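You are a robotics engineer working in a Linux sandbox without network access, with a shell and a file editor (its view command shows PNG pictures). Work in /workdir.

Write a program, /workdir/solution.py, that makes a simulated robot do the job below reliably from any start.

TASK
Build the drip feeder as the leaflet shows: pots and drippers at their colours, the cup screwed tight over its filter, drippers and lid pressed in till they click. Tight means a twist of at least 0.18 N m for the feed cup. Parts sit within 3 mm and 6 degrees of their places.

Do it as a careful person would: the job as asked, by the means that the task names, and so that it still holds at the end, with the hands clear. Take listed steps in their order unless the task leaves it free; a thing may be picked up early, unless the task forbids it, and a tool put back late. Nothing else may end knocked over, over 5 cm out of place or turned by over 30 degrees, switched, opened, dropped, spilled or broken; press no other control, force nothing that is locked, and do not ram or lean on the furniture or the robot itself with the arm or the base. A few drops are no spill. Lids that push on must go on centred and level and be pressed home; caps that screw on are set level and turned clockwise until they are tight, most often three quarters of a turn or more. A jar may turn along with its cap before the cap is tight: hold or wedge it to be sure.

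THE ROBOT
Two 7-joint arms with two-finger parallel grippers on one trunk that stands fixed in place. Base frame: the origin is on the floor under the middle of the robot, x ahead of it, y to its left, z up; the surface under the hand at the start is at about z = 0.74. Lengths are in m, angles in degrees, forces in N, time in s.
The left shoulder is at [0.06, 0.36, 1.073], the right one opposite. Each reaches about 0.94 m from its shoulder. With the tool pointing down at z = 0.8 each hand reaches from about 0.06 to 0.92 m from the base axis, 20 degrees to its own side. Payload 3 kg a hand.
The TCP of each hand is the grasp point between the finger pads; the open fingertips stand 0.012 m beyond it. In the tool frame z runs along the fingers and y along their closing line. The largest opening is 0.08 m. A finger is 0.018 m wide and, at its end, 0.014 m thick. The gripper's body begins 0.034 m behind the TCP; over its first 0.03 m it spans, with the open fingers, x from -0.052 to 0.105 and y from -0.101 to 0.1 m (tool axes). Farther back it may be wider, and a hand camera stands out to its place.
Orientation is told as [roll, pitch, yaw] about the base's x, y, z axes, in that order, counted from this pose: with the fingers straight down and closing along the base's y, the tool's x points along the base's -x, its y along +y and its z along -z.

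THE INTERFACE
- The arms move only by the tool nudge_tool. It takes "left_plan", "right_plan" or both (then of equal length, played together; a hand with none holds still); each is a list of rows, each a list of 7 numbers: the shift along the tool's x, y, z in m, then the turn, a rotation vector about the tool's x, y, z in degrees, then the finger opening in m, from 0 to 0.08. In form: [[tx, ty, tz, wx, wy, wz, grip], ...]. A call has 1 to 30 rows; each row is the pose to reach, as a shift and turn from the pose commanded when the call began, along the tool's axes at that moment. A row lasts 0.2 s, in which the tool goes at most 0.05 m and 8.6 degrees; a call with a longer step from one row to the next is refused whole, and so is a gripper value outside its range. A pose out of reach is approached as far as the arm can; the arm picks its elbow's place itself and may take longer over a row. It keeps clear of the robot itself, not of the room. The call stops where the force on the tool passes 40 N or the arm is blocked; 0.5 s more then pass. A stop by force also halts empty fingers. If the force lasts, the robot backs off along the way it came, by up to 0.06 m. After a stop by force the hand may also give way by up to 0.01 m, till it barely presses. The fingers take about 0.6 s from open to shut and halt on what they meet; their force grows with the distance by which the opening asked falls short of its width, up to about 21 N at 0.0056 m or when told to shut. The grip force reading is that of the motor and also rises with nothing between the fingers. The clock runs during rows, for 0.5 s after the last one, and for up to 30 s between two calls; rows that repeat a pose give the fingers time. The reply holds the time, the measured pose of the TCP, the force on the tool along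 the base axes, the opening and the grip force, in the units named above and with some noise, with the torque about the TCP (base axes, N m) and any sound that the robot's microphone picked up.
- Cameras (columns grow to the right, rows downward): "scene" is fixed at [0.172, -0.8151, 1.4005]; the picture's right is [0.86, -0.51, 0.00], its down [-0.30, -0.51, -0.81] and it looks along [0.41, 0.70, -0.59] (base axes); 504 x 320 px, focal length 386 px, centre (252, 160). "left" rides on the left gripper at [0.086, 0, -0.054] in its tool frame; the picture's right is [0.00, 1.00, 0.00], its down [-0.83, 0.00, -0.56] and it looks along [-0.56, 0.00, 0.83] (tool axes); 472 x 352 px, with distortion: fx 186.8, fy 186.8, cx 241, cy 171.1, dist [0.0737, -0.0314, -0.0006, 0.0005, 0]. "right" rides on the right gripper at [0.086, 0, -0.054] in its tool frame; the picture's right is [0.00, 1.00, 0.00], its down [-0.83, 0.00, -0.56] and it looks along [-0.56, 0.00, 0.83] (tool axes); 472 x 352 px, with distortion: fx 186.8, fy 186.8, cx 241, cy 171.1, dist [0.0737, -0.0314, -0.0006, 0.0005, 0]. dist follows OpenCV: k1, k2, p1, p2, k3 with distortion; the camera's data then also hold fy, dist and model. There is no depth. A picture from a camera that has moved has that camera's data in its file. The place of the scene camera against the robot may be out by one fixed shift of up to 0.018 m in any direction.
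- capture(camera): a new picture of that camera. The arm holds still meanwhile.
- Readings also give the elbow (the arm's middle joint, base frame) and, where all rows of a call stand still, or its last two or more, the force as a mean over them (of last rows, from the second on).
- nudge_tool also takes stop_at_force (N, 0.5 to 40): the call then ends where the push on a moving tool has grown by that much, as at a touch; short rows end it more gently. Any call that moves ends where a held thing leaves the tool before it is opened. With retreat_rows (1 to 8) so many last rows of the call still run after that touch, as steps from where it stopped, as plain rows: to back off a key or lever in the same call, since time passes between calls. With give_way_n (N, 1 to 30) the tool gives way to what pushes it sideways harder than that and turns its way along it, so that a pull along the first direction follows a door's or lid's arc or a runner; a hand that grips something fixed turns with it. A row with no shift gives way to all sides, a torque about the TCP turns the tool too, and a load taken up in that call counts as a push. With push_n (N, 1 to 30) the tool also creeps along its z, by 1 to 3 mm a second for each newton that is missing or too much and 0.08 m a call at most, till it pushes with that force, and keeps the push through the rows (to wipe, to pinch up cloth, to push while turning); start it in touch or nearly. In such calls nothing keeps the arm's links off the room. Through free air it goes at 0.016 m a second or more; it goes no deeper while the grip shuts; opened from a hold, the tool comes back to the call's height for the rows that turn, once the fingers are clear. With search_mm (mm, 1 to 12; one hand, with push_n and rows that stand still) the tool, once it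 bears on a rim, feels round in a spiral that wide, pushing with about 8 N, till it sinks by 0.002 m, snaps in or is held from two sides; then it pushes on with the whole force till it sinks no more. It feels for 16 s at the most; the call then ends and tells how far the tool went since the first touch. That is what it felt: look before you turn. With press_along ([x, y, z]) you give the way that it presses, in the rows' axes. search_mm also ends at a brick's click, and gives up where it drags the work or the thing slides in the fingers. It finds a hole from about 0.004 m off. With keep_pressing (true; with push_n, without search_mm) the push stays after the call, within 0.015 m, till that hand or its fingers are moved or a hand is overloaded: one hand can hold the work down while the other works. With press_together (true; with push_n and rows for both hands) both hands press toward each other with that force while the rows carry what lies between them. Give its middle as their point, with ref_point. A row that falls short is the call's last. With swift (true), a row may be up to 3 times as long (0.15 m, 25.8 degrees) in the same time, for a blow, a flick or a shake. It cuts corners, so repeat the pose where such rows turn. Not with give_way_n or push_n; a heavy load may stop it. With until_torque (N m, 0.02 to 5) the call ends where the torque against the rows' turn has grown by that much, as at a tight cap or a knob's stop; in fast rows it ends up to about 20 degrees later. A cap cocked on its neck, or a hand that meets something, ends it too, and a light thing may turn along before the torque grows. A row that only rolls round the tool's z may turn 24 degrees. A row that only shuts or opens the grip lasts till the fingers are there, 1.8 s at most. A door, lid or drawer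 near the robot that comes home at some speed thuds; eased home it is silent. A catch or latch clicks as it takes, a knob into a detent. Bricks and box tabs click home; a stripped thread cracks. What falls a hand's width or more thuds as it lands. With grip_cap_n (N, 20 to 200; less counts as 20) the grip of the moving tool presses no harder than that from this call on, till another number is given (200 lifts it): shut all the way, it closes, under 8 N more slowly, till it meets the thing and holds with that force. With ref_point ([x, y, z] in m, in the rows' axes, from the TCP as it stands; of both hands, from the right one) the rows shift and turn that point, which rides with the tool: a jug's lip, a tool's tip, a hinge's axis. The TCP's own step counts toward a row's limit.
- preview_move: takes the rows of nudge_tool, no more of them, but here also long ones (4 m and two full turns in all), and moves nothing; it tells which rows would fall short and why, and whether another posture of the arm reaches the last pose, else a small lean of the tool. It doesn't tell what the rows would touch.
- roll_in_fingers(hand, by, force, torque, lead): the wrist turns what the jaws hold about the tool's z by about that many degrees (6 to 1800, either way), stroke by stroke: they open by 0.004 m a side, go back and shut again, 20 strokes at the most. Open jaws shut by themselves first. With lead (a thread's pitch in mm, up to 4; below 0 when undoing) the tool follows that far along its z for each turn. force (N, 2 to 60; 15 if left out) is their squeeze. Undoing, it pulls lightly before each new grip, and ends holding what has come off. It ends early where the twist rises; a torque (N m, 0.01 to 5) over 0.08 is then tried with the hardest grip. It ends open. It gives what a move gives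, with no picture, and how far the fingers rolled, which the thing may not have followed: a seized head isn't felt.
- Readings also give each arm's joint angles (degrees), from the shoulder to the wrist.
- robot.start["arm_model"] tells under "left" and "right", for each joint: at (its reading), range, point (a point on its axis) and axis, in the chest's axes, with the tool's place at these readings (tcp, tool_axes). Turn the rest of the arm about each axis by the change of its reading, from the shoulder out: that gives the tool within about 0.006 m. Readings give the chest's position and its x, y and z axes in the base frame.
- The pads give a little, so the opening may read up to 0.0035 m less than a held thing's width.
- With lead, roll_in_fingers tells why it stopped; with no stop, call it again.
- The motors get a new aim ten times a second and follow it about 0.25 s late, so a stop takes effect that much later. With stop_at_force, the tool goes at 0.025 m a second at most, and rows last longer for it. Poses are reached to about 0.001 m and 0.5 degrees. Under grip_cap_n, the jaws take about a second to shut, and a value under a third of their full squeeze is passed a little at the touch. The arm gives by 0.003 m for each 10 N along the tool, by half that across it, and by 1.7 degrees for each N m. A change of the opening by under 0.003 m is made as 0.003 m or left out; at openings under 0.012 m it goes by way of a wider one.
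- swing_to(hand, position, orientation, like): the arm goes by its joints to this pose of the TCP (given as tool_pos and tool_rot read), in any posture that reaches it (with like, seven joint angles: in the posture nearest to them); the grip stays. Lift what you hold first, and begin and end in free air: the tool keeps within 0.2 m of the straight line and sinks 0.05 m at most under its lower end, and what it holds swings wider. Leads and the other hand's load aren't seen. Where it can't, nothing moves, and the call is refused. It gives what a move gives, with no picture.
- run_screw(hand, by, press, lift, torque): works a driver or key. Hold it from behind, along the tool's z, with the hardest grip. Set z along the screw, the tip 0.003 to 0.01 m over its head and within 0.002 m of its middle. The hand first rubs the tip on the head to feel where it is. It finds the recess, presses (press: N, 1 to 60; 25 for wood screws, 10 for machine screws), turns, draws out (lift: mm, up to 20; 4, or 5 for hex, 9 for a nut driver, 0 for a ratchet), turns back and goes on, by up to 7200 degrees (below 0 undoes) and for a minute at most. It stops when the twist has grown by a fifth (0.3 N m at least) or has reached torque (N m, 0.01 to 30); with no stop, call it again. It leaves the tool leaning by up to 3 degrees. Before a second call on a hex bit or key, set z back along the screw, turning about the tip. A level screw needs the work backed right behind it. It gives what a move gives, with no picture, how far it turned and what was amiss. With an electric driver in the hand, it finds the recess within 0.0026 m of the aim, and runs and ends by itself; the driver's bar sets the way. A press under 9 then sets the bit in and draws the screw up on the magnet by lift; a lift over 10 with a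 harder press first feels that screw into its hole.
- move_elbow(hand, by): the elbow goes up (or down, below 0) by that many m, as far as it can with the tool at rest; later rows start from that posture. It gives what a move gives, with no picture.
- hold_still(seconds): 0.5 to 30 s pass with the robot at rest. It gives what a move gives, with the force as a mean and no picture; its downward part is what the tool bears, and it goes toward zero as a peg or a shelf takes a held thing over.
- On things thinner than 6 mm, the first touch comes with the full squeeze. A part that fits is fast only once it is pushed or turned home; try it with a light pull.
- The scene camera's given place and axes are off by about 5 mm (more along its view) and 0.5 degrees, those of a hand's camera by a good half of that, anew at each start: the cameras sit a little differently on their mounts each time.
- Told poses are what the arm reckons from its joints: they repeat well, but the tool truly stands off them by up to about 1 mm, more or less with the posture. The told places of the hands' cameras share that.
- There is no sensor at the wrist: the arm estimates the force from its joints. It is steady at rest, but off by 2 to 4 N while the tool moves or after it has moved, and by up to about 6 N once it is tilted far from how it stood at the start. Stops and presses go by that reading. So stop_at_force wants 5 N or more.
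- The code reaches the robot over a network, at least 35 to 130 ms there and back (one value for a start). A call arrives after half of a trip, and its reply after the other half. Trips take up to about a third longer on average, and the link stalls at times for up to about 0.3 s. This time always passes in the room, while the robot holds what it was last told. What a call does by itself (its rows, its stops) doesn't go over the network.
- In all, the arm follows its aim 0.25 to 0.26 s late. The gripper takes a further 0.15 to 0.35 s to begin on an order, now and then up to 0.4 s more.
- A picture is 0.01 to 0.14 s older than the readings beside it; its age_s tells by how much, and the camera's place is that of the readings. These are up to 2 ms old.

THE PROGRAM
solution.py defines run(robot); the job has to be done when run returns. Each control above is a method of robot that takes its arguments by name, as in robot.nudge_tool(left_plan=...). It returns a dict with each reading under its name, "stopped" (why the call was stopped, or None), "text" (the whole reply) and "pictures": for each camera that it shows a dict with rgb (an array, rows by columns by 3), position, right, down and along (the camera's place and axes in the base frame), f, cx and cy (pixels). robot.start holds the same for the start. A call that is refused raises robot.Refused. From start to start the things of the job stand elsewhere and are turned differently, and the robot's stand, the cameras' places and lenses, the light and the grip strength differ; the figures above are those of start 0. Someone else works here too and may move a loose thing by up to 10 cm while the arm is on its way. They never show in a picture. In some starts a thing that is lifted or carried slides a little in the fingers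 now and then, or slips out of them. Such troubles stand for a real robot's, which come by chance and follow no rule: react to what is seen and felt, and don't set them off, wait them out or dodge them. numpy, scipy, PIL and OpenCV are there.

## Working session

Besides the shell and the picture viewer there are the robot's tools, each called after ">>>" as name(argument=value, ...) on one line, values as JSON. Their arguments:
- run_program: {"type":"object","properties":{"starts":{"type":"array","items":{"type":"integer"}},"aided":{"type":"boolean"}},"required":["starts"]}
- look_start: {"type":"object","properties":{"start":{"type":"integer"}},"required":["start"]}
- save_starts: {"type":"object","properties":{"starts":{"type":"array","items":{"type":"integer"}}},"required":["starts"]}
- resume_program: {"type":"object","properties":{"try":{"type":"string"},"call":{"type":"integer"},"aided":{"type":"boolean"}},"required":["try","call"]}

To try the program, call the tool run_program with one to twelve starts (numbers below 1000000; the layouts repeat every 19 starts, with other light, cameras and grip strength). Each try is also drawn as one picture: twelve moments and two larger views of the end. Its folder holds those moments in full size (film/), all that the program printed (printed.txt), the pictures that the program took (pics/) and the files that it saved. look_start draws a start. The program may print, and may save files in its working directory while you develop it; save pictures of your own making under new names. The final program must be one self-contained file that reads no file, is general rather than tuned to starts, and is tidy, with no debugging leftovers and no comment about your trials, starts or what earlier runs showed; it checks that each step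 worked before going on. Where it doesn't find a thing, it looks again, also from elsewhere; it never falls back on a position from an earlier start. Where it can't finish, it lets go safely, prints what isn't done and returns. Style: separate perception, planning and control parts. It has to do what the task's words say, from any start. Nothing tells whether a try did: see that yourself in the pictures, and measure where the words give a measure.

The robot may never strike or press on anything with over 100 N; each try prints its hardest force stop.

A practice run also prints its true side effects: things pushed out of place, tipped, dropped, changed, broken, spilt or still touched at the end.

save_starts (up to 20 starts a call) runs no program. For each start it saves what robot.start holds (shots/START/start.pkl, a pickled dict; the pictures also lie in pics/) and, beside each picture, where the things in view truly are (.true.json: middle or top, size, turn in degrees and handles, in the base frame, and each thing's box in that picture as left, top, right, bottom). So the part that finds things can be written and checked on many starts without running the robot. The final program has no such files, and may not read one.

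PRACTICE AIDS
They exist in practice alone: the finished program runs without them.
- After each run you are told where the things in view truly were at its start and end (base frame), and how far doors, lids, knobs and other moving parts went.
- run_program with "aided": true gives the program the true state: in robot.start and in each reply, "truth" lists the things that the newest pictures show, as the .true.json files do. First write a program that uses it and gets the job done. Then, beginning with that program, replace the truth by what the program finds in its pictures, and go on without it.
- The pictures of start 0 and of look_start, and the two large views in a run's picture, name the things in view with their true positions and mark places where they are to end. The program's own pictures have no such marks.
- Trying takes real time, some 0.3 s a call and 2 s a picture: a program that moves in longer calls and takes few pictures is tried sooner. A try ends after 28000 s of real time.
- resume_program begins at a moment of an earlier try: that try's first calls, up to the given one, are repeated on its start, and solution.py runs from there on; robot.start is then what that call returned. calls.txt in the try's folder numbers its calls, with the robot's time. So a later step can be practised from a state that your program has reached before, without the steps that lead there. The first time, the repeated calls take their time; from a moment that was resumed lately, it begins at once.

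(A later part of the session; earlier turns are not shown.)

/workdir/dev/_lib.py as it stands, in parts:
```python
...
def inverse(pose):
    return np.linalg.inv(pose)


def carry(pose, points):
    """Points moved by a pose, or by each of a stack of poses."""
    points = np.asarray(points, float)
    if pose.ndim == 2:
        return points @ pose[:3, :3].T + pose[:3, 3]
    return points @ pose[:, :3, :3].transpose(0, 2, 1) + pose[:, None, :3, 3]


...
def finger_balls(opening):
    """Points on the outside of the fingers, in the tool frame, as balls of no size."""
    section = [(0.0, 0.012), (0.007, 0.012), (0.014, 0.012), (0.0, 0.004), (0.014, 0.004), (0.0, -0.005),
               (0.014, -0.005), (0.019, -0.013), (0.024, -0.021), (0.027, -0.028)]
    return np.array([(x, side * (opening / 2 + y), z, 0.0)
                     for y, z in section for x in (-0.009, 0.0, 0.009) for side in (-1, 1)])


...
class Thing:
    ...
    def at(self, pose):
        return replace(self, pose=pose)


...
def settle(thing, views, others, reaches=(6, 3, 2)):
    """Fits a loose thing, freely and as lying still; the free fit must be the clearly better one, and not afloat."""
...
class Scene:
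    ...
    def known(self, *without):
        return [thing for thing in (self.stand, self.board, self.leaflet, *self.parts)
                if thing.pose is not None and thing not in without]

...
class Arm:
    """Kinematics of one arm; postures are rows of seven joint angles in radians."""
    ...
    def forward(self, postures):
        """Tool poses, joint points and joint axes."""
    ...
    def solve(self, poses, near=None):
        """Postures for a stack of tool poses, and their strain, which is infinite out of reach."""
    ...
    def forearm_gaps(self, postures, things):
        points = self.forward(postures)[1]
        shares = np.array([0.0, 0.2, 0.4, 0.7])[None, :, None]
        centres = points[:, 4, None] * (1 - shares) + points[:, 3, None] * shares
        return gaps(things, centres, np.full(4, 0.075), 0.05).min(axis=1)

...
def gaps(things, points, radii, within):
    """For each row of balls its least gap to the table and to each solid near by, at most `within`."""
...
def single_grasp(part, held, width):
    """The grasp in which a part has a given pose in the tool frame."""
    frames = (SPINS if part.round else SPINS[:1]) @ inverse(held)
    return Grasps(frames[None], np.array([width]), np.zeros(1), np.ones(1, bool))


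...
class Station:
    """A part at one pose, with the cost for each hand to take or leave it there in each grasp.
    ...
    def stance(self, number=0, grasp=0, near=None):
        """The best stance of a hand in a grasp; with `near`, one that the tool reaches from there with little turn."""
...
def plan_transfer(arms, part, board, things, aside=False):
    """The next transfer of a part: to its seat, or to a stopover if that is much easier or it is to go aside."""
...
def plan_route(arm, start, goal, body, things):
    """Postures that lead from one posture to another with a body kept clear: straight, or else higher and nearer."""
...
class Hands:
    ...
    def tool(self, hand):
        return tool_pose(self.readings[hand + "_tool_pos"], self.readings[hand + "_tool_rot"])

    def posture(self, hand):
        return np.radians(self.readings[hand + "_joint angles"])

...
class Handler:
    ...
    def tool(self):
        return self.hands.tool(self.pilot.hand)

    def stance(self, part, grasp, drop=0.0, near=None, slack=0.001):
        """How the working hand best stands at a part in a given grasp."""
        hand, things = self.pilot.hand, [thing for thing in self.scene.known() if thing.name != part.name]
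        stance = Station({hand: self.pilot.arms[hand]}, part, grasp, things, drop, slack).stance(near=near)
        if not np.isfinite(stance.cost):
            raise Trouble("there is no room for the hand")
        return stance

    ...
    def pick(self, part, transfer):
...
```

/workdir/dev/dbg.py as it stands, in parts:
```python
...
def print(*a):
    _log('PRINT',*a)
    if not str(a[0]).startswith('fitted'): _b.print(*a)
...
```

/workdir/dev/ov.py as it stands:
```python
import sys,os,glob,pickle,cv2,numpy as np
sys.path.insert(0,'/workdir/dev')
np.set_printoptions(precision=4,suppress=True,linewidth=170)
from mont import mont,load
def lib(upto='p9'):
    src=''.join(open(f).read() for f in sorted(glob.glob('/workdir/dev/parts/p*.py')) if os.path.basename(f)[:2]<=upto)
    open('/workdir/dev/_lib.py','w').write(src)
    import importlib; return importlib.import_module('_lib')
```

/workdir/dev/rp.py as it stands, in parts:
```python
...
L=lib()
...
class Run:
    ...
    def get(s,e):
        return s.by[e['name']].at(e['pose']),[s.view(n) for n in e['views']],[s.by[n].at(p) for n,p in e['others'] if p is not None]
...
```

```bash
cd /workdir/dev; cat parts/p8_job.py; cat dbg.py mk.sh lg.sh ed.py
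```

```text
# ======================================================================================
# The job
# ======================================================================================

ATTEMPTS = 14           # transfers and retries for one part
CUP_TORQUE = 0.27       # in N m, well over the 0.18 that is asked
# Looks of each hand: a target in the stand's frame (y toward the hand's own side), yaw, slant and distance.
SURVEY = ((0.02, 0.0, -15, 20, 0.24), (0.04, 0.02, -70, 35, 0.27), (-0.09, 0.27, 0, 15, 0.30),
          (0.07, 0.27, 0, 22, 0.28), (0.0, 0.36, 70, 25, 0.30))


class Finder:
    """Takes the cameras round the table to learn where things are."""

    def __init__(self, pilot):
        self.pilot, self.scene = pilot, None

    def find_stand(self):
        for hand, x, y, yaw in (("right", 0.66, -0.08, 10), ("left", 0.68, 0.05, -25), ("right", 0.72, -0.2, 40),
                                ("left", 0.6, 0.25, 0), ("right", 0.6, -0.35, 0)):
            for view in self.pilot.look(hand, (x, y, LEVELS[1]), yaw, 18, 0.40, ()):
                found = find_stand(view)
                if found:
                    self.scene = Scene(*found)
                    self.scene.leaflet = find_leaflet([view], self.scene.board)
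                    return
        raise Trouble("the stand was not found")

    def survey(self):
        """Finds the stand, calibrates each hand's camera on it, and finds the parts."""
        self.find_stand()
        scene, views = self.scene, []
        for hand in reversed(HANDS):
            side, own = self.pilot.arms[hand].side, []
            for x, y, yaw, slant, distance in SURVEY:
                target = carry(scene.stand.pose, (x, side * y, -0.005))
                own += self.pilot.look(hand, target, side * yaw, slant, distance, scene.known())
            balance_colours(own, scene.board)
            scene.stand.pose = calibrate(own, scene.stand, ())[0]
            scene.board.pose = scene.stand.pose @ shift(BOARD_X, 0.0, -STAND_THICKNESS)
            views += own
        scene.leaflet = find_leaflet(views[::2], scene.board)
        scene.search(scene.parts, views)
        for part in scene.parts:
            if part.pose is None:
                self.find(part, 10)

    def find(self, part, looks=33):
        """Looks for a part: round about where it was lost, then all over the table, then from other sides."""
        scene, views, centre = self.scene, [], self.scene.board.middle
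        points = [centre + (x, y, 0.0) for y in (-0.5, -0.25, 0.0, 0.25, 0.5) for x in (-0.22, 0.02)]
        stops = []
        if part.lost_at is not None:
            near = np.array([min(part.lost_at[0], centre[0] + 0.1), part.lost_at[1], LEVELS[1]])
            points.sort(key=lambda point: np.linalg.norm(point - near))
            stops = [(near, yaw) for yaw in (0, 50, -50)]
        stops += [(point, yaw) for yaw in (0, 60, -60) for point in points]
        for number, (point, yaw) in enumerate(stops[:looks]):
            hand = self.pilot.hand if abs(point[1]) < 0.15 else HANDS[int(point[1] < 0)]
            views += self.pilot.look(hand, point, yaw, 18, 0.28, scene.known())
            if number:
                scene.search([part], views[-6:])
            if part.pose is not None:
                return True
        return False

    def recheck(self, part, views):
        """Measures a loose part anew from close by, and sees that its neighbours are still where they were."""
        scene = self.scene
        scene.remeasure(scene.board, views, [0.0015, 0.0015, 0.0002, 0.01, 0.01, 0.1])
        fit = settle(part, views, scene.known(part))
        if fit.share < 0.45:
            part.lose(part.middle)
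            raise Trouble("it is no longer where it was")
        part.pose = fit.pose
        for other in scene.loose_near(part.middle, 0.13, part) if len(views) == 1 else ():
            if scene.gone(other, views[0]):
                other.lose(other.middle)
                self.find(other, 6)
                raise Trouble(f"the {other.name} beside it is no longer where it was")

    def sees_seated(self, part):
        """Whether a part is seen in its seat, from where the hand is or else from two more sides."""
        pilot, scene = self.pilot, self.scene
        views = [pilot.view(pilot.hand)]
        if scene.seated(part, views):
            return True
        for yaw in 45, -45:
            views += pilot.look(pilot.hand, part.middle, yaw, 30, 0.2, scene.known())
        scene.remeasure(part.base, views, BASE_SPREADS)
        return scene.seated(part, views)


class Handler:
    """Takes parts up and puts them down, with one hand at a time."""

    def __init__(self, pilot, finder):
        self.pilot, self.hands, self.finder, self.scene = pilot, pilot.hands, finder, finder.scene
        self.load, self.held = None, None       # the part in the hand and its pose in the tool frame

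    @property
    def tool(self):
        return self.hands.tool(self.pilot.hand)

    def stance(self, part, grasp, drop=0.0, near=None, slack=0.001):
        """How the working hand best stands at a part in a given grasp."""
        hand, things = self.pilot.hand, [thing for thing in self.scene.known() if thing.name != part.name]
        stance = Station({hand: self.pilot.arms[hand]}, part, grasp, things, drop, slack).stance(near=near)
        if not np.isfinite(stance.cost):
            raise Trouble("there is no room for the hand")
        return stance

    def load_stance(self, goal, drop=0.0, near=None):
        grasp = single_grasp(self.load, self.held, self.hands.width(self.pilot.hand))
        return self.stance(self.load.at(goal), grasp, drop, near, 0.003)

    def go_over(self, stance):
        load = np.zeros((0, 3)) if self.load is None else carry(self.held, self.load.shape.skin)
        self.pilot.travel(stance.hand, stance.hover, stance.posture, self.scene.known(), load)

    def pick(self, part, transfer):
        hands, stance, hand, views = self.hands, transfer.pick, transfer.pick.hand, []
        self.go_over(stance)
        for _ in range(2):
            hands.grip(hand, stance.opening)
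            views.append(self.pilot.view(hand))
            self.finder.recheck(part, views)
            stance = self.stance(part, transfer.grasp, near=self.tool)
            if np.linalg.norm((stance.tool - transfer.pick.tool)[:3, 3]) > 0.015:
                raise Trouble("it lies elsewhere than it seemed to")
            self.pilot.poise(stance.tool, STROKE)
        hands.grip(hand, stance.opening)
        short = hands.lower(hand, stance.tool, 0.02, 8.0)
        width = hands.grip(hand, 0.0) if short < 0.003 else 0.0
        if abs(width - transfer.grasp.widths[0]) > 0.004:
            part.failures += (stance.tool,)
            hands.grip(hand, stance.opening)
            raise Trouble(f"the grasp failed, {1000 * short:.0f} mm short and {1000 * width:.0f} mm wide")
        self.load, self.held = part, inverse(self.tool) @ part.pose
        part.lose(part.middle)
        self.pilot.rise()

    def let_go(self, opening):
        self.load.pose, self.load = self.tool @ self.held, None
        self.hands.grip(self.pilot.hand, opening)

    def set_down(self, goal):
        """Sets the load down on the table and sees how it has come to lie."""
        part, hand = self.load, self.pilot.hand
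        self.go_over(self.load_stance(goal))
        self.held = fit_held(part, self.pilot.view(hand), self.held)
        stance = self.load_stance(goal, near=self.tool)
        self.pilot.poise(stance.tool, STROKE)
        self.pilot.poise(stance.tool, 0.012)
        self.hands.lower(hand, raised(stance.tool, -0.001))
        self.let_go(stance.opening)
        self.pilot.rise()
        fit = settle(part, [self.pilot.view(hand)], self.scene.known(part))
        part.pose = fit.pose
        if fit.share < 0.6:
            part.lose(part.middle)

    def set_aside(self):
        """Sets the load down at the free place where that is easiest."""
        part, board, things, places = self.load.at(self.tool @ self.held), self.scene.board, self.scene.known(), []
        releases = [(0.0, release) for release, _ in stopovers(part, board, things)]
        for cost, release in releases + [(10.0, release) for release in plain_releases(part, self.held, board, things)]:
            with suppress(Trouble):
                places.append((cost + self.load_stance(release).cost, release))
        if not places:
            raise Trouble("there is no place to set it down")
        self.set_down(min(places, key=lambda place: place[0])[1])

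    def align(self, above):
        """Brings the load over its seat, measuring both in the same pictures."""
        part = self.load
        self.go_over(self.load_stance(raised(part.home, above), part.drop))
        for within in 0.002, 0.0004:
            view = self.pilot.view(self.pilot.hand)
            self.held = fit_held(part, view, self.held)
            if not self.scene.remeasure(part.base, [view], BASE_SPREADS, [part.at(view.tool @ self.held)]):
                raise Trouble(f"the {part.base.name} is not seen where it was")
            stance = self.load_stance(raised(part.home, above), part.drop, self.tool)
            self.pilot.poise(stance.tool, min(part.depth + 0.009 - above - stance.rise, STROKE), within)
        return stance

    def insert(self, above=0.0):
        """Lowers the load into its seat, or to a given height over it; gives the opening with which to let go."""
        part, hand, stance = self.load, self.pilot.hand, self.align(above)
        goal, clicks = raised(stance.tool, -0.001), self.hands.clicks
        if self.hands.lower(hand, goal) > 0.0045 and self.hands.clicks == clicks:
            if part.round:
                self.hands.feel_in(hand)
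            else:
                self.hands.probe(hand, goal, part.depth + 0.005)
        short = (self.tool - stance.tool)[2, 3]
        if short > 0.0035 and self.hands.clicks == clicks:
            part.failures += (stance.tool,)
            raise Trouble(f"it stuck {1000 * short:.0f} mm over its seat")
        return stance.opening

    def recover(self, trouble):
        """Brings the hand clear after a trouble."""
        if isinstance(trouble, Slipped) and self.load is not None:
            self.load.lose(self.tool[:3, 3])
            self.load = None
        self.pilot.rise()


class Builder:
    """Builds the feeder step by step, checking each step before the next."""

    def __init__(self, pilot, finder):
        self.pilot, self.hands, self.finder, self.scene = pilot, pilot.hands, finder, finder.scene
        self.handler = Handler(pilot, finder)
        self.clicks, self.turned = 0, 0.0       # the clicks before the present part; how far the cup has been screwed on

    def build(self):
        for part in self.scene.parts:
            self.fit(part)
            print(f"fitted the {part.name}")

    def fit(self, part):
        handler, setbacks, self.clicks = self.handler, 0, self.hands.clicks
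        for _ in range(ATTEMPTS):
            if handler.load is None and part.pose is None and not self.finder.find(part):
                raise Trouble(f"the {part.name} was not found")
            try:
                setbacks = setbacks if handler.load else 0
                if handler.load is not None and (setbacks > 1 or handler.load is not part):
                    handler.set_aside()
                else:
                    self.advance(part)
            except Trouble as trouble:
                print(f"{part.name}: {trouble}")
                setbacks += 1
                try:
                    handler.recover(trouble)
                except Slipped as slip:
                    handler.recover(slip)
            if part.fitted:
                return
        raise Trouble(f"the {part.name} could not be fitted")

    def advance(self, part):
        """Takes a part one transfer nearer to its seat, and fastens it once it is there."""
        scene, handler = self.scene, self.handler
        above = THREAD_START if part is scene.cup else 0.0
        if handler.load is None:
            distance, angle = misplacement(part, part.pose)
            if (distance > 0.004 + above or angle > 7) and not self.fetch(part):
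                return
        if handler.load is part:
            opening = handler.insert(above)
            if part is scene.lid:
                self.hands.press(self.pilot.hand, 0.008, 25.0)
            handler.let_go(opening)
        if part is scene.cup:
            self.screw(part)
        elif part is scene.lid or part in scene.drippers:
            self.click(part)
        self.pilot.rise()
        if self.finder.sees_seated(part):
            part.fitted, part.pose = True, part.home
        else:
            part.lose(part.middle)
            raise Trouble("it is not seen in its seat")

    def fetch(self, part):
        """Picks a part up; gives whether it is then held ready for its seat, rather than set down again on the way."""
        scene, arms = self.scene, self.pilot.arms
        taken, transfer = part, plan_transfer(arms, part, scene.board, scene.known(part))
        for other in scene.loose_near(part.middle, 0.14, part):
            if np.isinf(transfer.cost) and np.isfinite(plan_transfer(arms, part, scene.board, scene.known(part, other)).cost):
                taken, transfer = other, plan_transfer(arms, other, scene.board, scene.known(other), aside=True)
        if np.isinf(transfer.cost):
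            part.lose(part.middle)
            raise Trouble("no grasp was found for it")
        self.handler.pick(taken, transfer)
        if not transfer.final:
            self.handler.set_down(transfer.goal)
        return transfer.final

    def click(self, part):
        """Presses on top of a part with the shut fingers, harder each time, until a click has been heard."""
        pilot, hands, hand = self.pilot, self.hands, self.pilot.hand
        if hands.clicks > self.clicks:
            return
        pilot.rise()
        part.pose = part.home
        grasp = from_above(part, part.shape.high[2] + FINGERTIP + 0.002, 0.0)
        self.handler.go_over(self.handler.stance(part, grasp))
        self.scene.remeasure(part.base, [pilot.view(hand)], BASE_SPREADS)
        part.pose = part.home
        stance = self.handler.stance(part, grasp, near=self.handler.tool)
        hands.grip(hand, 0.0)
        pilot.poise(stance.tool, STROKE)
        pilot.poise(stance.tool, 0.015)
        for force in 28.0, 33.0, 37.0:
            if hands.lower(hand, raised(stance.tool, -0.002)) > 0.006:
                part.lose(part.middle)
                raise Trouble("it stands too high to be pressed")
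            hands.press(hand, force / 2500, force)
            if hands.clicks > self.clicks:
                return
        print(f"{part.name}: no click was heard")

    def screw(self, part):
        """Turns the cup clockwise until the twist has risen to the torque."""
        pilot, hands, hand = self.pilot, self.hands, self.pilot.hand
        part.pose = raised(part.home, THREAD_START)
        grasp = from_above(part, part.sites[0].frame[2, 3] + 0.002, part.sites[0].width)
        if np.linalg.norm(self.handler.tool[:3, 3] - carry(part.pose, grasp.frames[0, 0, :3, 3])) > 0.01:
            stance = self.handler.stance(part, grasp)
            self.handler.go_over(stance)
            hands.grip(hand, stance.opening)
            pilot.poise(stance.tool, STROKE)
        pilot.poise(self.handler.stance(part, grasp, near=self.handler.tool).tool, 0.0)
        tight, most = False, self.turned + 1440
        while not tight and self.turned < most:
            rolled, tight = hands.roll(hand, 360, CUP_TORQUE)
            self.turned += max(rolled, 30.0)
        hands.grip(hand, 0.075)
        part.pose = part.home
        if not tight:
            part.lose(part.middle)
            raise Trouble("it did not become tight")

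    def inspect(self):
        """The parts that are not seen in their seats at the end."""
        scene, views = self.scene, []
        for hand in self.pilot.hand, HANDS[1 - HANDS.index(self.pilot.hand)]:
            for yaw in 0, -40 * self.pilot.arms[hand].side:
                views += self.pilot.look(hand, carry(scene.stand.pose, (0.02, 0.0, 0.11)), yaw, 45, 0.27, scene.known())
        scene.remeasure(scene.stand, views, BASE_SPREADS)
        return [part for part in scene.parts if part is not scene.filter and not scene.seated(part, views)]

    def leave(self):
        """Sets down what is still held and takes the hands clear."""
        with suppress(Trouble):
            self.pilot.rise()
            if self.handler.load is not None:
                self.handler.set_aside()
        with suppress(Trouble):
            self.pilot.park(self.pilot.hand, self.scene.known())


def run(robot):
    pilot = Pilot(robot)
    finder = Finder(pilot)
    try:
        finder.survey()
    except Trouble as trouble:
        print(f"nothing is done: {trouble}")
        return
    builder = Builder(pilot, finder)
    try:
        builder.build()
        for part in builder.inspect():
            print(f"the {part.name} is not seen in its seat at the end")
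    except Trouble as trouble:
        print(f"{trouble}; not done: {', '.join(part.name for part in finder.scene.parts if not part.fitted)}")
    builder.leave()


# ---- dev wrapper: log to log.txt, pictures of fits to fit_*.jpg
import pickle as _pk, time as _t, builtins as _b
_LOG=[]; _S={'n':0,'truth':{},'t0':_t.time(),'clock':0}; _PICS=[]
def _log(*a):
    _LOG.append(f"[{_S['n']} {_S['clock']:.0f}s] "+' '.join(str(x) for x in a)); open('log.txt','a').write(_LOG[-1]+'\n')
def print(*a):
    _log('PRINT',*a)
    if not str(a[0]).startswith('fitted'): _b.print(*a)
def _r(x,k=1e3,d=1): return str((np.asarray(x,float)*k).round(d).tolist()).replace(' ','')
_REC=[]
def _rec(kind,thing,views,others,**k): _REC.append(dict(kind=kind,name=thing.name,pose=thing.pose,views=[v.n for v in views],others=[(o.name,o.pose) for o in others],truth=dict(_S['truth']),**k))
def _tr(name):
    for n,t in _S['truth'].items():
        if all(w in n for w in name.split()) and (name!='cup' or 'lid' not in n) and 'centre' in t: return t
def _err(p):
    t=_tr(p.name)
    return '' if t is None or p.pose is None else f"ERR{_r(p.middle-t['centre'])} tilt {angle_between(p.axis,UP):.1f}/{t.get('tilt')}"
_call=Hands.call
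def _c(self,name,**a):
    _S['n']+=1
    try: return _call(self,name,**a)
    finally:
        r=self.readings; _S['clock']=r.get('clock',0)
        for t in r.get('truth') or []: _S['truth'][t['name']]=t
        h=a.get('hand') or ('left' if 'left_plan' in a else 'right')
        ex=[l.replace('the force on the tool changed by as much as was asked','TOUCH').split('; the commanded')[0][:220] for l in r.get('text','').split('\n') if not l.startswith(('left','right','chest','clock','stops so'))]
        o={k:v for k,v in a.items() if k in('stop_at_force','push_n','by')}
        if ex: _log('   ',name[:5],*o.values(),r[h+'_tool_pos'],r[h+'_force'],r[h+'_grip_width'],*ex)
Hands.call=_c
_pic=Hands.picture
def _p(self,hand):
    _S['n']+=1; p=_pic(self,hand); return p
Hands.picture=_p
_view=Pilot.view
def _v(self,hand):
    v=_view(self,hand); v.n=_S['n']; v.hand=hand; v.opening=round(self.hands.width(hand),4)
    if _S['truth']: self.hands.nudge(hand,np.zeros((1,6)))
    _PICS.append(v); return v
Pilot.view=_v
def _draw(tag,things,v,others=()):
    sc=2; im=cv2.resize((255*(v.rgb.clip(0,255)/255)**.75).astype(np.uint8),None,fx=sc,fy=sc,interpolation=cv2.INTER_CUBIC)
    for t in things:
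        try: e=Edges(t,v,[o for o in others if o.name!=t.name],2)
        except Exception: continue
        for a,tr,u in zip(v.project(carry(t.pose,e.points)),e.trust,e.support()):
            cv2.circle(im,tuple(int(c) for c in ((a+.5)*sc-.5).round()),1,(0,255,0) if u>.5 else (255,0,255) if tr>.3 else (0,128,255),-1)
    cv2.imwrite(f"fit_{v.n:03d}_{tag}.jpg",im[:,:,::-1])
_fp=fit_pose; _LAST=[]
def fit_pose(*a,**k):
    f=_fp(*a,**k); _LAST.append(f); del _LAST[:-4]; return f
_fh=fit_held
def fit_held(part,view,held):
    _rec('held',part.at(view.tool@held),[view],()); h=_fh(part,view,held); d=h@shift(*part.shape.middle); d0=held@shift(*part.shape.middle)
    _log('  held',part.name,'shares',_r([f.share for f in _LAST[-2:]],1,2),'d',_r((d-d0)[:3,3]),_r(rotation_vector(h@inverse(held)),1),_err(part.at(view.tool@h)))
    _draw('held',[part.at(view.tool@h)],view); return h
_rm=Scene.remeasure
def _rem(self,thing,views,spreads,hidden_by=()):
    _rec('base',thing,views,[*self.known(thing),*hidden_by]); p0=thing.pose; ok=_rm(self,thing,views,spreads,hidden_by); f=_LAST[-1]
    _log('  remeasure',thing.name,ok,round(f.share,2),round(f.seen,2),_r((f.pose-p0)[:3,3]),_r(rotation_vector(f.pose@inverse(p0)),1),_err(thing) if thing.name not in('board','stand') else _r(thing.pose[:3,3]))
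    if thing.name!='board': _draw('base',[thing.at(f.pose),*hidden_by],views[-1],[*self.known(),*hidden_by])
    return ok
Scene.remeasure=_rem
_se=Scene.seated
def _sea(self,part,views):
    _rec('seat',part.at(part.home),views,self.known(part)); ok=_se(self,part,views); f=_LAST[-1]
    _log('  seated',part.name,ok,round(f.share,2),round(f.seen,2),_r(part.at(f.pose).middle-part.at(part.home).middle),round(misplacement(part,f.pose)[1],1),_err(part.at(part.home)))
    if not ok: _draw('seat'+part.name.replace(' ',''),[part.at(f.pose)],views[0],self.known())
    return ok
Scene.seated=_sea
_st=settle
def settle(thing,views,others,*a):
    f=_st(thing,views,others,*a)
    if not a: _rec('settle',thing,views,others); _log('  settle',thing.name,round(f.share,2),f.doubt,_r(thing.at(f.pose).middle-thing.middle),_err(thing.at(f.pose))); _draw('part',[thing.at(f.pose)],views[-1],others)
    return f
_sr=search
def search(thing,views,others):
    f=_sr(thing,views,others)
    _log(' search',thing.name,None if f is None else f"{f.share:.2f} {_r(thing.at(f.pose).middle,1,3)} {angle_between(f.pose[:3,2],UP):.0f} {_err(thing.at(f.pose))}")
    _rec('search',thing,views,others,found=None if f is None else f.pose)
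    return f
_pt=plan_transfer
def plan_transfer(arms,part,*a,**k):
    t0=_t.time(); t=_pt(arms,part,*a,**k)
    _log('PLAN',part.name,'NONE' if np.isinf(t.cost) else f"{t.pick.hand} c{t.cost:.1f} tilt{angle_between(t.pick.tool[:3,2],-UP):.0f} lean{angle_between(t.grasp.frames[0,0,:3,2],-UP):.0f} w{t.grasp.widths[0]*1e3:.0f}/{t.pick.opening*1e3:.0f} final={t.final}",f'{_t.time()-t0:.1f}s'); return t
_cal=calibrate
def calibrate(views,*a):
    r=_cal(views,*a); e=views[0].camera.error; _log('calibrate',_r(e[:3,3]),_r(rotation_vector(e),1,2),round(r[1],2),_r(r[0][:3,3]),_r(views[0].camera.balance,1,2)); return r
_run=run
def run(robot):
    for t in robot.start.get('truth') or []: _S['truth'][t['name']]=t
    try: _run(robot)
    finally:
        _log('END real',round(_t.time()-_S['t0']),'cpu',round(_t.process_time()))
        _pk.dump(dict(rec=_REC,start={k:v for k,v in robot.start.items() if k!='truth'},cams={v.hand:(v.camera.error,v.camera.balance) for v in _PICS},
            views={v.n:dict(hand=v.hand,told=v.told,opening=v.opening,png=cv2.imencode('.png',v.rgb.clip(0,255).round().astype(np.uint8))[1]) for v in _PICS}),open('rec.pkl','wb'))
_mv=Hands.slide
def _m(self,hand,goal,speed,**o):
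    r=_mv(self,hand,goal,speed,**o); d=self.tool(hand)-goal
    if not r: _log('      slide miss',_r(d[:3,3]),_r(rotation_vector(self.tool(hand)@inverse(goal)),1,2),*o.values())
    return r
Hands.slide=_m
#!/bin/bash
cd /workdir; cat dev/parts/p*.py > solution.py; [ "$1" = final ] || cat dev/dbg.py >> solution.py; python3 -m py_compile solution.py
#!/bin/bash
# lg.sh run pattern before after
grep -v "remeasure board\|slide miss" /workdir/runs/$1/log.txt | grep -m${5:-1} -B${3:-8} -A${4:-4} "$2" | cut -c1-170
def sub(f,*pairs):
    p='/workdir/dev/parts/'+f if f[0]=='p' else f; s=open(p).read()
    for a,b in zip(pairs[::2],pairs[1::2]):
        assert s.count(a)==1,(f,s.count(a),a[:70]); s=s.replace(a,b)
    open(p,'w').write(s)
```

```bash
cd /workdir/dev; ls ../runs | tail -14; ./lg.sh 019_start42 "no room" 14 3; echo ------; ./lg.sh 019_start46 "no clear way" 14 6; echo -----; ./lg.sh 019_start49 "refused" 14 6;  echo ----; ./lg.sh 019_start51 "no room" 10 8; cat rp.py; cat t7.py
```

```text
017_start14
018_start14
019_start38
019_start40
019_start42
019_start43
019_start44
019_start46
019_start47
019_start49
019_start51
019_start52
019_start53
019_start54
[269 400s] PRINT fitted the red dripper
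[269 400s] PLAN green dripper right c11.0 tilt32 lean90 w13/27 final=False 19.5s
[278 421s]   settle green dripper 0.89 0.0 [-1.3,0.1,-0.4] ERR[-0.7,0.3,0.5] tilt 77.0/77
[281 424s]   settle green dripper 0.86 0.0 [0.0,0.4,0.5] ERR[-0.6,0.8,1.0] tilt 77.0/77
[293 444s]   held green dripper shares [0.76,0.78] d [0.2,-0.4,-1.3] [0.8,0.0,-0.1] ERR[-0.0,1.8,1.1] tilt 77.6/78
[302 456s]   settle green dripper 0.84 0.0 [-2.3,1.3,-0.7] ERR[-0.7,1.3,0.8] tilt 77.0/77
[302 456s] PLAN green dripper left c4.2 tilt37 lean40 w21/35 final=True 9.7s
[311 474s]   settle green dripper 0.91 0.0 [3.0,-3.4,0.1] ERR[2.3,-2.1,0.9] tilt 77.0/77
[314 476s]   settle green dripper 0.88 0.0 [0.1,0.3,0.6] ERR[2.4,-1.8,1.5] tilt 77.0/77
[325 492s]   held green dripper shares [0.87,0.9] d [1.9,-0.3,0.4] [0.2,0.3,-0.1] ERR[1.3,-0.1,1.1] tilt 0.7/1
[325 492s]   remeasure rail True 0.84 0.61 [1.0,-0.1,-0.1] [-0.1,-0.0,-0.1] ERR[1.3,-0.9,1.0] tilt 0.9/1
[328 494s]   held green dripper shares [0.89,0.91] d [0.0,-0.0,0.0] [-0.0,0.1,0.0] ERR[1.4,-0.3,0.7] tilt 0.6/1
[328 494s]   remeasure rail True 0.73 0.53 [-0.1,0.1,0.1] [-0.3,-0.1,0.1] ERR[1.1,-0.6,1.1] tilt 1.2/1
[332 500s]     nudge 7.0 [0.7466, -0.0971, 0.9212] [-3.8, 0.6, 0.5] 0.0207 stopped in row 8 (left hand): TOUCH
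[336 510s] PRINT green dripper: there is no room for the hand
[336 510s] PRINT green dripper: there is no room for the hand
[336 510s] PRINT green dripper: there is no room for the hand
[336 510s] PRINT green dripper: there is no room for the hand
------
[212 297s] PLAN red dripper left c0.8 tilt0 lean0 w21/35 final=True 4.5s
[221 315s]   settle red dripper 0.9 0.0 [-0.1,-1.5,0.4] ERR[-1.5,-1.1,-0.1] tilt 0.0/0
[224 317s]   settle red dripper 0.89 0.0 [0.1,-0.1,0.0] ERR[-1.4,-1.2,-0.1] tilt 0.0/0
[234 331s]   held red dripper shares [0.69,0.89] d [1.1,0.9,-0.1] [-5.0,0.7,-0.1] ERR[-1.1,-2.9,-0.1] tilt 5.6/5
[234 331s]   remeasure rail True 0.9 0.59 [-3.8,-1.8,-0.4] [0.0,-0.0,-0.0] ERR[-2.4,-1.0,0.1] tilt 0.6/1
[237 333s]   held red dripper shares [0.87,0.9] d [0.0,0.0,-0.1] [0.2,-0.1,0.0] ERR[-1.1,-2.3,0.1] tilt 0.5/1
[237 333s]   remeasure rail True 0.89 0.45 [0.4,0.4,-0.1] [0.4,-0.0,-0.1] ERR[-2.0,-0.8,0.1] tilt 0.8/1
[246 348s]   remeasure rail True 0.85 0.85 [-1.4,-0.3,-0.3] [-0.2,-0.1,-0.1] ERR[-3.4,-1.1,-0.2] tilt 0.8/1
[251 359s]     nudge 28.0 [0.5952, -0.0163, 0.9064] [-7.7, 5.8, 24.0] 0.0 heard: snap
[257 366s]   seated red dripper True 0.78 0.08 [0.7,0.9,0.0] 0.1 ERR[-3.2,-1.0,-0.4] tilt 0.8/1
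[257 366s] PRINT fitted the red dripper
[257 366s] PLAN green dripper right c11.4 tilt20 lean90 w13/27 final=False 10.1s
[266 383s]   settle green dripper 0.87 0.0 [0.9,1.0,-0.1] ERR[1.2,1.9,0.7] tilt 77.0/77
[269 386s]   settle green dripper 0.85 0.0 [0.1,0.2,0.7] ERR[1.3,2.0,1.4] tilt 77.0/77
[274 395s] PRINT green dripper: no clear way was found for the arm
[274 395s] PRINT green dripper: there is no room for the hand
[274 395s] PRINT green dripper: no clear way was found for the arm
[274 395s] PRINT green dripper: no clear way was found for the arm
[274 395s] PRINT green dripper: no clear way was found for the arm
[274 395s] PRINT green dripper: no clear way was found for the arm
[274 395s] PRINT green dripper: no clear way was found for the arm
-----
[255 333s]   settle red dripper 0.87 0.0 [0.0,-0.3,0.2] ERR[1.7,-0.2,0.7] tilt 77.0/77
[267 350s]   held red dripper shares [0.8,0.81] d [-2.7,0.1,1.1] [-0.0,-0.4,0.0] ERR[1.3,-0.7,-2.4] tilt 0.7/1
[267 350s]   remeasure rail True 0.65 0.59 [0.1,0.8,0.2] [0.1,0.2,-0.1] ERR[1.4,0.2,-2.3] tilt 0.2/1
[270 352s]   held red dripper shares [0.73,0.51] d [-0.7,0.0,0.6] [-0.0,-0.2,0.1] ERR[0.9,-1.8,-2.4] tilt 0.1/1
[270 352s]   remeasure rail False 0.42 0.32 [0.2,-0.3,-0.2] [-0.1,-0.2,0.2] ERR[1.4,0.2,-2.3] tilt 0.2/1
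[270 352s] PRINT red dripper: the rail is not seen where it was
[276 358s]   held red dripper shares [0.85,0.85] d [-0.0,0.0,-0.0] [-0.0,-0.1,0.1] ERR[0.4,-1.6,-2.4] tilt 0.1/1
[276 358s]   remeasure rail True 0.69 0.65 [-0.0,-0.4,-0.2] [0.1,0.1,0.0] ERR[1.4,-0.3,-2.5] tilt 0.2/1
[279 361s]   held red dripper shares [0.77,0.77] d [-0.1,-0.0,0.1] [-0.0,-0.1,0.0] ERR[0.1,-1.7,-2.1] tilt 0.2/1
[279 361s]   remeasure rail False 0.44 0.31 [2.0,-0.0,0.1] [0.0,0.5,0.7] ERR[1.4,-0.3,-2.5] tilt 0.2/1
[279 361s] PRINT red dripper: the rail is not seen where it was
[287 370s]   held red dripper shares [0.89,0.91] d [0.9,-0.1,-1.2] [0.1,0.4,-0.1] ERR[2.7,0.9,-1.4] tilt 77.7/79
[295 380s]   settle red dripper 0.93 0.0 [2.7,-0.4,0.9] ERR[1.9,0.6,0.5] tilt 77.0/77
[295 380s] PLAN red dripper left c4.4 tilt37 lean40 w21/35 final=True 7.3s
[296 380s] PRINT red dripper: swing_to was refused: it found no way there; nothing moved
[296 380s] PLAN red dripper left c4.4 tilt37 lean40 w21/35 final=True 13.3s
[297 380s] PRINT red dripper: swing_to was refused: it found no way there; nothing moved
[297 380s] PLAN red dripper left c4.4 tilt37 lean40 w21/35 final=True 12.1s
[298 380s] PRINT red dripper: swing_to was refused: it found no way there; nothing moved
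[298 380s] PLAN red dripper left c4.4 tilt37 lean40 w21/35 final=True 5.5s
[299 380s] PRINT red dripper: swing_to was refused: it found no way there; nothing moved
----
[154 224s]   settle yellow pot 0.97 0.0 [1.3,-0.2,-0.6] ERR[0.6,-0.6,-0.2] tilt 0.0/0
[157 226s]   settle yellow pot 0.96 0.0 [0.0,0.2,0.1] ERR[0.6,-0.4,-0.1] tilt 0.0/0
[168 243s]   held yellow pot shares [0.92,0.93] d [0.5,-0.2,2.1] [0.4,-0.2,0.1] ERR[-2.2,0.2,1.9] tilt 0.3/1
[168 243s]   remeasure stand True 0.87 0.72 [-3.5,-1.9,-0.1] [-0.1,-0.1,0.1] [695.8,-0.2,772.9]
[171 246s]   held yellow pot shares [0.94,0.93] d [-0.3,-0.0,0.6] [0.2,-0.2,0.0] ERR[-2.3,-0.2,0.9] tilt 0.3/0
[171 246s]   remeasure stand True 0.92 0.41 [0.4,0.3,-0.1] [0.1,-0.0,-0.0] [696.2,0.1,772.8]
[180 259s]   seated yellow pot True 0.53 0.06 [-0.3,-0.1,-0.0] 0.1 ERR[-0.5,0.1,-0.1] tilt 0.2/0
[180 259s] PRINT fitted the yellow pot
[180 259s] PLAN rail right c5.0 tilt20 lean20 w16/30 final=True 2.0s
[189 275s]   settle rail 0.82 0.0 [1.6,1.3,-0.2] ERR[1.6,0.9,-0.1] tilt 0.0/0
[189 275s] PRINT rail: there is no room for the hand
[189 275s] PLAN rail right c5.1 tilt15 lean15 w16/30 final=True 5.8s
[193 280s]   settle rail 0.89 0.0 [-0.2,-0.4,0.5] ERR[1.4,0.4,0.4] tilt 0.0/0
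[196 283s]   settle rail 0.84 0.0 [-0.0,0.1,0.3] ERR[1.4,0.5,0.7] tilt 0.1/0
[206 298s]   held rail shares [0.7,0.7] d [0.2,-0.0,0.7] [-0.2,0.1,-0.4] ERR[0.8,0.3,0.8] tilt 0.6/1
[206 298s]   remeasure stand True 0.67 0.41 [3.4,2.3,-0.2] [0.1,-0.1,0.2] [699.5,2.4,772.6]
[209 301s]   held rail shares [0.7,0.7] d [-0.0,0.0,0.1] [-0.2,-0.0,0.0] ERR[1.2,0.1,0.3] tilt 0.6/1
[209 301s]   remeasure stand True 0.81 0.57 [-0.1,-1.0,0.7] [-0.0,-0.1,-0.3] [699.5,1.4,773.3]
[213 306s]     nudge 7.0 [0.6959, -0.0541, 0.8868] [-1.3, -0.2, -0.3] 0.015 stopped in row 8 (right hand): TOUCH
import pickle,glob,numpy as np,cv2
from ov import lib,mont
L=lib()
def r(x,k=1e3,d=1): return str((np.asarray(x,float)*k).round(d).tolist()).replace(' ','')
class Run:
    def __init__(s,name):
        s.name=name; s.d=d=pickle.load(open(f'/workdir/runs/{name}/rec.pkl','rb')); st=d['start']; s.rec=d['rec']
        s.cams={}
        for h in L.HANDS:
            c=L.Camera(st['pictures'][h],L.tool_pose(st[h+'_tool_pos'],st[h+'_tool_rot']))
            if h in d['cams']: c.error,c.balance=d['cams'][h]
            s.cams[h]=c
        s.scene=L.Scene(L.Thing('stand',L.stand_shape(L.COLOURS),'mahogany',np.eye(4)),L.COLOURS)
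        s.by={t.name:t for t in (s.scene.stand,s.scene.board,s.scene.leaflet,*s.scene.parts)}
    def view(s,n):
        e=s.d['views'][n]; v=L.View.__new__(L.View); v.camera=s.cams[e['hand']]; v.told=e['told']; v.tool=v.told@L.inverse(v.camera.mount)
        v.fingers=L.Thing('fingers',L.finger_shape(e['opening']),pose=v.tool); v.rgb=cv2.imdecode(e['png'],1).astype(np.float32); v.maps={}; v.n=n; v.hand=e['hand']; return v
    def get(s,e):
        return s.by[e['name']].at(e['pose']),[s.view(n) for n in e['views']],[s.by[n].at(p) for n,p in e['others'] if p is not None]
def truth(e,name=None):
    name=name or e['name']
    for n,t in e['truth'].items():
        if all(w in n for w in name.split()) and (name!='cup' or 'lid' not in n) and 'centre' in t: return t
def runs(*pats): return [Run(p.split('/')[-2]) for pat in pats for p in sorted(glob.glob(f'/workdir/runs/{pat}/rec.pkl'))]
def draw(things,v,others=(),sc=2,crop=None):
    im=cv2.resize((255*(v.rgb.clip(0,255)/255)**.75).astype(np.uint8),None,fx=sc,fy=sc,interpolation=cv2.INTER_CUBIC)
    for t in things:
        e=L.Edges(t,v,[o for o in others if o.name!=t.name],2)
        for a,tr,u in zip(v.project(L.carry(t.pose,e.points)),e.trust,e.support()):
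            cv2.circle(im,tuple(int(c) for c in ((a+.5)*sc-.5).round()),1,(0,255,0) if u>.5 else (255,0,255) if tr>.3 else (0,128,255),-1)
    if crop:
        c=v.project(things[0].middle); x=int(np.clip(c[0]*sc-crop[0]/2,0,im.shape[1]-crop[0])); y=int(np.clip(c[1]*sc-crop[1]/2,0,im.shape[0]-crop[1])); im=im[y:y+crop[1],x:x+crop[0]]
    return im
from t3 import *
F=pickle.load(open('found.pkl','rb'))
def scene(s):
    D=get(s); arms={h:L.Arm(D['start'],h) for h in L.HANDS}; f=F[s]
    st=L.Thing('stand',L.stand_shape(L.COLOURS),'mahogany',f['stand']); b=L.Thing('board',L.board_shape(),None,f['board']); lf=L.Thing('leaflet',L.leaflet_shape(),None,f['leaflet'])
    rail=L.rail_part(st); cup=L.cup_part(rail)
    P=[L.pot_part(c,st,y) for c,y in zip(L.COLOURS,L.SLOTS)]+[rail]+[L.dripper_part(c,rail,y) for c,y in zip(L.COLOURS,L.SLOTS)]+[L.filter_part(rail),cup,L.lid_part(cup)]
    for p in P:
        k=[n for n in f if all(w in n for w in p.name.split()) and (p.name!='cup' or 'lid' not in n)]
        p.pose=f[k[0]] if k else L.shift(.517,.37,.74)
    return arms,[st,b,lf],P
def desc(t):
    z=t.pick.tool; g=t.grasp.frames[0,0]
    return f"{t.pick.hand[0]} c{t.cost:.1f}/{t.pick.cost:.1f} tilt{L.angle_between(z[:3,2],-L.UP):.0f} lean{L.angle_between(g[:3,2],-L.UP):.0f} w{t.grasp.widths[0]*1e3:.0f}/{t.pick.opening*1e3:.0f}"+('' if t.final else f' STAGE{L.angle_between(t.goal[:3,2],L.UP):.0f}')
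if __name__=='__main__':
  for s in [int(a) for a in sys.argv[1:]] or datas():
    arms,fixed,P=scene(s); print('--',s,s%19)
    for p in P:
        for k in range(4):
            t0=time.time(); t=L.plan_transfer(arms,p,fixed[1],fixed+[q for q in P if q is not p])
            print(f'  {p.name} @{L.angle_between(p.axis,L.UP):.0f}',desc(t) if np.isfinite(t.cost) else 'NONE',f'{time.time()-t0:.1f}s',flush=True)
            if t.final or not np.isfinite(t.cost): break
            p.pose=t.goal; p.pose=L.lying_still(p) if L.lying_still(p) is not None else L.resting(p,p.middle,L.TABLE_Z,p.rests[1],np.degrees(np.arctan2(p.axis[1],p.axis[0])))
        p.pose=p.home
```

```bash
cd /workdir/runs/019_start46; ls | head -20; sed -n 255,280p calls.txt | cut -c1-420; cd ../019_start49; sed -n 288,298p calls.txt | cut -c1-500
```

```text
calls.txt
film
film.png
fit_057_part.jpg
fit_060_part.jpg
fit_071_base.jpg
fit_071_held.jpg
fit_074_base.jpg
fit_074_held.jpg
fit_089_part.jpg
fit_092_part.jpg
fit_112_part.jpg
fit_115_part.jpg
fit_128_base.jpg
fit_128_held.jpg
fit_131_base.jpg
fit_131_held.jpg
fit_150_part.jpg
fit_153_part.jpg
fit_164_base.jpg
255 364.6 s nudge_tool
256 364.7 s capture
257 365.5 s nudge_tool
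258 373.8 s swing_to
259 375.6 s swing_to
260 376.4 s nudge_tool
261 378.7 s swing_to
262 380.9 s swing_to
263 381.7 s nudge_tool
264 382.5 s nudge_tool
265 382.6 s capture
266 383.4 s nudge_tool
267 385.2 s nudge_tool
268 385.3 s capture
269 386.1 s nudge_tool
270 387.4 s nudge_tool
271 390.5 s nudge_tool
272 391.7 s nudge_tool
273 393.5 s nudge_tool
274 395.1 s nudge_tool
275 405.9 s swing_to
276 408.2 s swing_to
277 409.0 s nudge_tool
288 371.7 s nudge_tool
289 373.0 s nudge_tool
290 375.0 s nudge_tool
291 376.1 s nudge_tool
292 378.1 s nudge_tool
293 379.6 s nudge_tool
294 379.7 s capture
295 380.4 s nudge_tool
296 414.7 s swing_to
297 417.0 s swing_to
298 417.8 s nudge_tool
```

```bash
cd /workdir/dev; export OMP_NUM_THREADS=1 OPENBLAS_NUM_THREADS=1; cat > r5.py <<'E'
from rp import *
R=Run('019_start46'); e=[e for e in R.rec if e['kind']=='settle' and e['name']=='green dripper'][-1]
p,vs,others=R.get(e); arms={h:L.Arm(R.d['start'],h) for h in L.HANDS}
sc=R.scene
for o in others: R.by[o.name].pose=o.pose
p=R.by['green dripper']; p.pose=e['pose']; others=sc.known(p)
t=L.plan_transfer(arms,p,sc.board,others); print(t.cost,t.pick.hand,np.degrees(t.pick.posture).round(),t.pick.hover[:3,3],t.goal[:3,3])
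held=L.inverse(t.pick.tool)@p.pose; h=t.pick.hand
st=L.Station({h:arms[h]},p.at(t.goal),L.single_grasp(p,held,0.013),others,0,.003).stance()
print(st.cost,np.degrees(st.posture).round(),st.hover[:3,3])
body=np.vstack([L.finger_balls(.013),L.PALM_BALLS,np.c_[L.carry(held,p.shape.skin),np.zeros(len(p.shape.skin))]])
try: print(np.degrees(L.plan_route(arms[h],t.pick.posture,st.posture,body,others)).round())
except Exception as x: print(x)
ps=np.linspace(t.pick.posture,st.posture,12); way=arms[h].forward(ps)[0]
print(way[:,:3,3].round(3)); print(L.gaps(others,L.carry(way,body[:,:3]),body[:,3],.04).min(1).round(3)); print(arms[h].forearm_gaps(ps,others).round(3))
print(np.degrees(arms[h].low),np.degrees(arms[h].high))
E
python3 r5.py
```

```text
11.882481439865261 right [ 19.  15. -16. 142.  45.   5.  95.] [ 0.5819 -0.3893  0.8644] [0.365  0.1676 0.7431]
0.4222180504073803 [  62.   29.   -3.  112.  -16.   44. -154.] [0.3929 0.1447 0.8548]
no clear way was found for the arm
[[ 0.582 -0.389  0.864]
 [ 0.595 -0.327  0.863]
 [ 0.599 -0.265  0.862]
 [ 0.595 -0.205  0.86 ]
 [ 0.584 -0.147  0.858]
 [ 0.567 -0.093  0.857]
 [ 0.544 -0.043  0.855]
 [ 0.518  0.003  0.854]
 [ 0.488  0.044  0.853]
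 [ 0.457  0.081  0.853]
 [ 0.425  0.114  0.853]
 [ 0.393  0.145  0.855]]
[ 0.04   0.035  0.005 -0.007 -0.003 -0.004  0.01  -0.001  0.024  0.04   0.04   0.04 ]
[0.05 0.05 0.05 0.05 0.05 0.05 0.05 0.05 0.05 0.05 0.05 0.05]
[-164.  -99. -164.    6. -164.  -33. -209.] [164.  99. 164. 174. 164. 179. 119.]
```

```bash
cd /workdir/dev; export OMP_NUM_THREADS=1 OPENBLAS_NUM_THREADS=1; cat > r5.py <<'E'
from rp import *
R=Run('019_start49'); e=[e for e in R.rec if e['kind']=='settle' and e['name']=='red dripper'][-1]
p,vs,others=R.get(e); arms={h:L.Arm(R.d['start'],h) for h in L.HANDS}
sc=R.scene
for o in others: R.by[o.name].pose=o.pose
p=R.by['red dripper']; p.pose=e['pose']; others=sc.known(p); p.pose=L.settle(p,vs,others).pose
t=L.plan_transfer(arms,p,sc.board,others); print(t.cost,t.pick.hand,np.degrees(t.pick.posture).round(),t.pick.hover[:3,3],t.pick.hover[:3,2])
a=arms['left']; q=a.solve(vs[0].tool[None])[0]; print(np.degrees(q).round(),vs[0].tool[:3,3],vs[0].hand)
print(a.forward(t.pick.posture[None])[1].round(3)); print(a.forward(q)[1].round(3))
E
python3 r5.py; grep -l refused ../runs/*/log.txt; grep -h "refused" ../runs/*/log.txt | cut -c1-150 | sort | uniq -c | sort -rn | head -5
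```

```text
4.358814802043007 left [ 79.  54. -11.  71. -25.  74. -53.] [ 0.3694 -0.2658  0.8422] [ 0.4272  0.4238 -0.7987]
[[ 76.  50.  -9.  77. -20.  67. -55.]] [ 0.3716 -0.2638  0.8449] left
[[[ 0.06   0.36   1.073]
  [ 0.06   0.36   1.073]
  [ 0.107  0.108  1.257]
  [ 0.132  0.064  1.191]
  [ 0.262 -0.274  1.039]
  [ 0.262 -0.274  1.039]
  [ 0.327 -0.308  0.922]]]
[[[ 0.06   0.36   1.073]
  [ 0.06   0.36   1.073]
  [ 0.119  0.126  1.277]
  [ 0.144  0.078  1.215]
  [ 0.285 -0.25   1.052]
  [ 0.285 -0.25   1.052]
  [ 0.339 -0.297  0.934]]]
../runs/019_start49/log.txt
      1 [303 380s] PRINT red dripper: swing_to was refused: it found no way there; nothing moved
      1 [302 380s] PRINT red dripper: swing_to was refused: it found no way there; nothing moved
      1 [301 380s] PRINT red dripper: swing_to was refused: it found no way there; nothing moved
      1 [300 380s] PRINT red dripper: swing_to was refused: it found no way there; nothing moved
      1 [299 380s] PRINT red dripper: swing_to was refused: it found no way there; nothing moved
```

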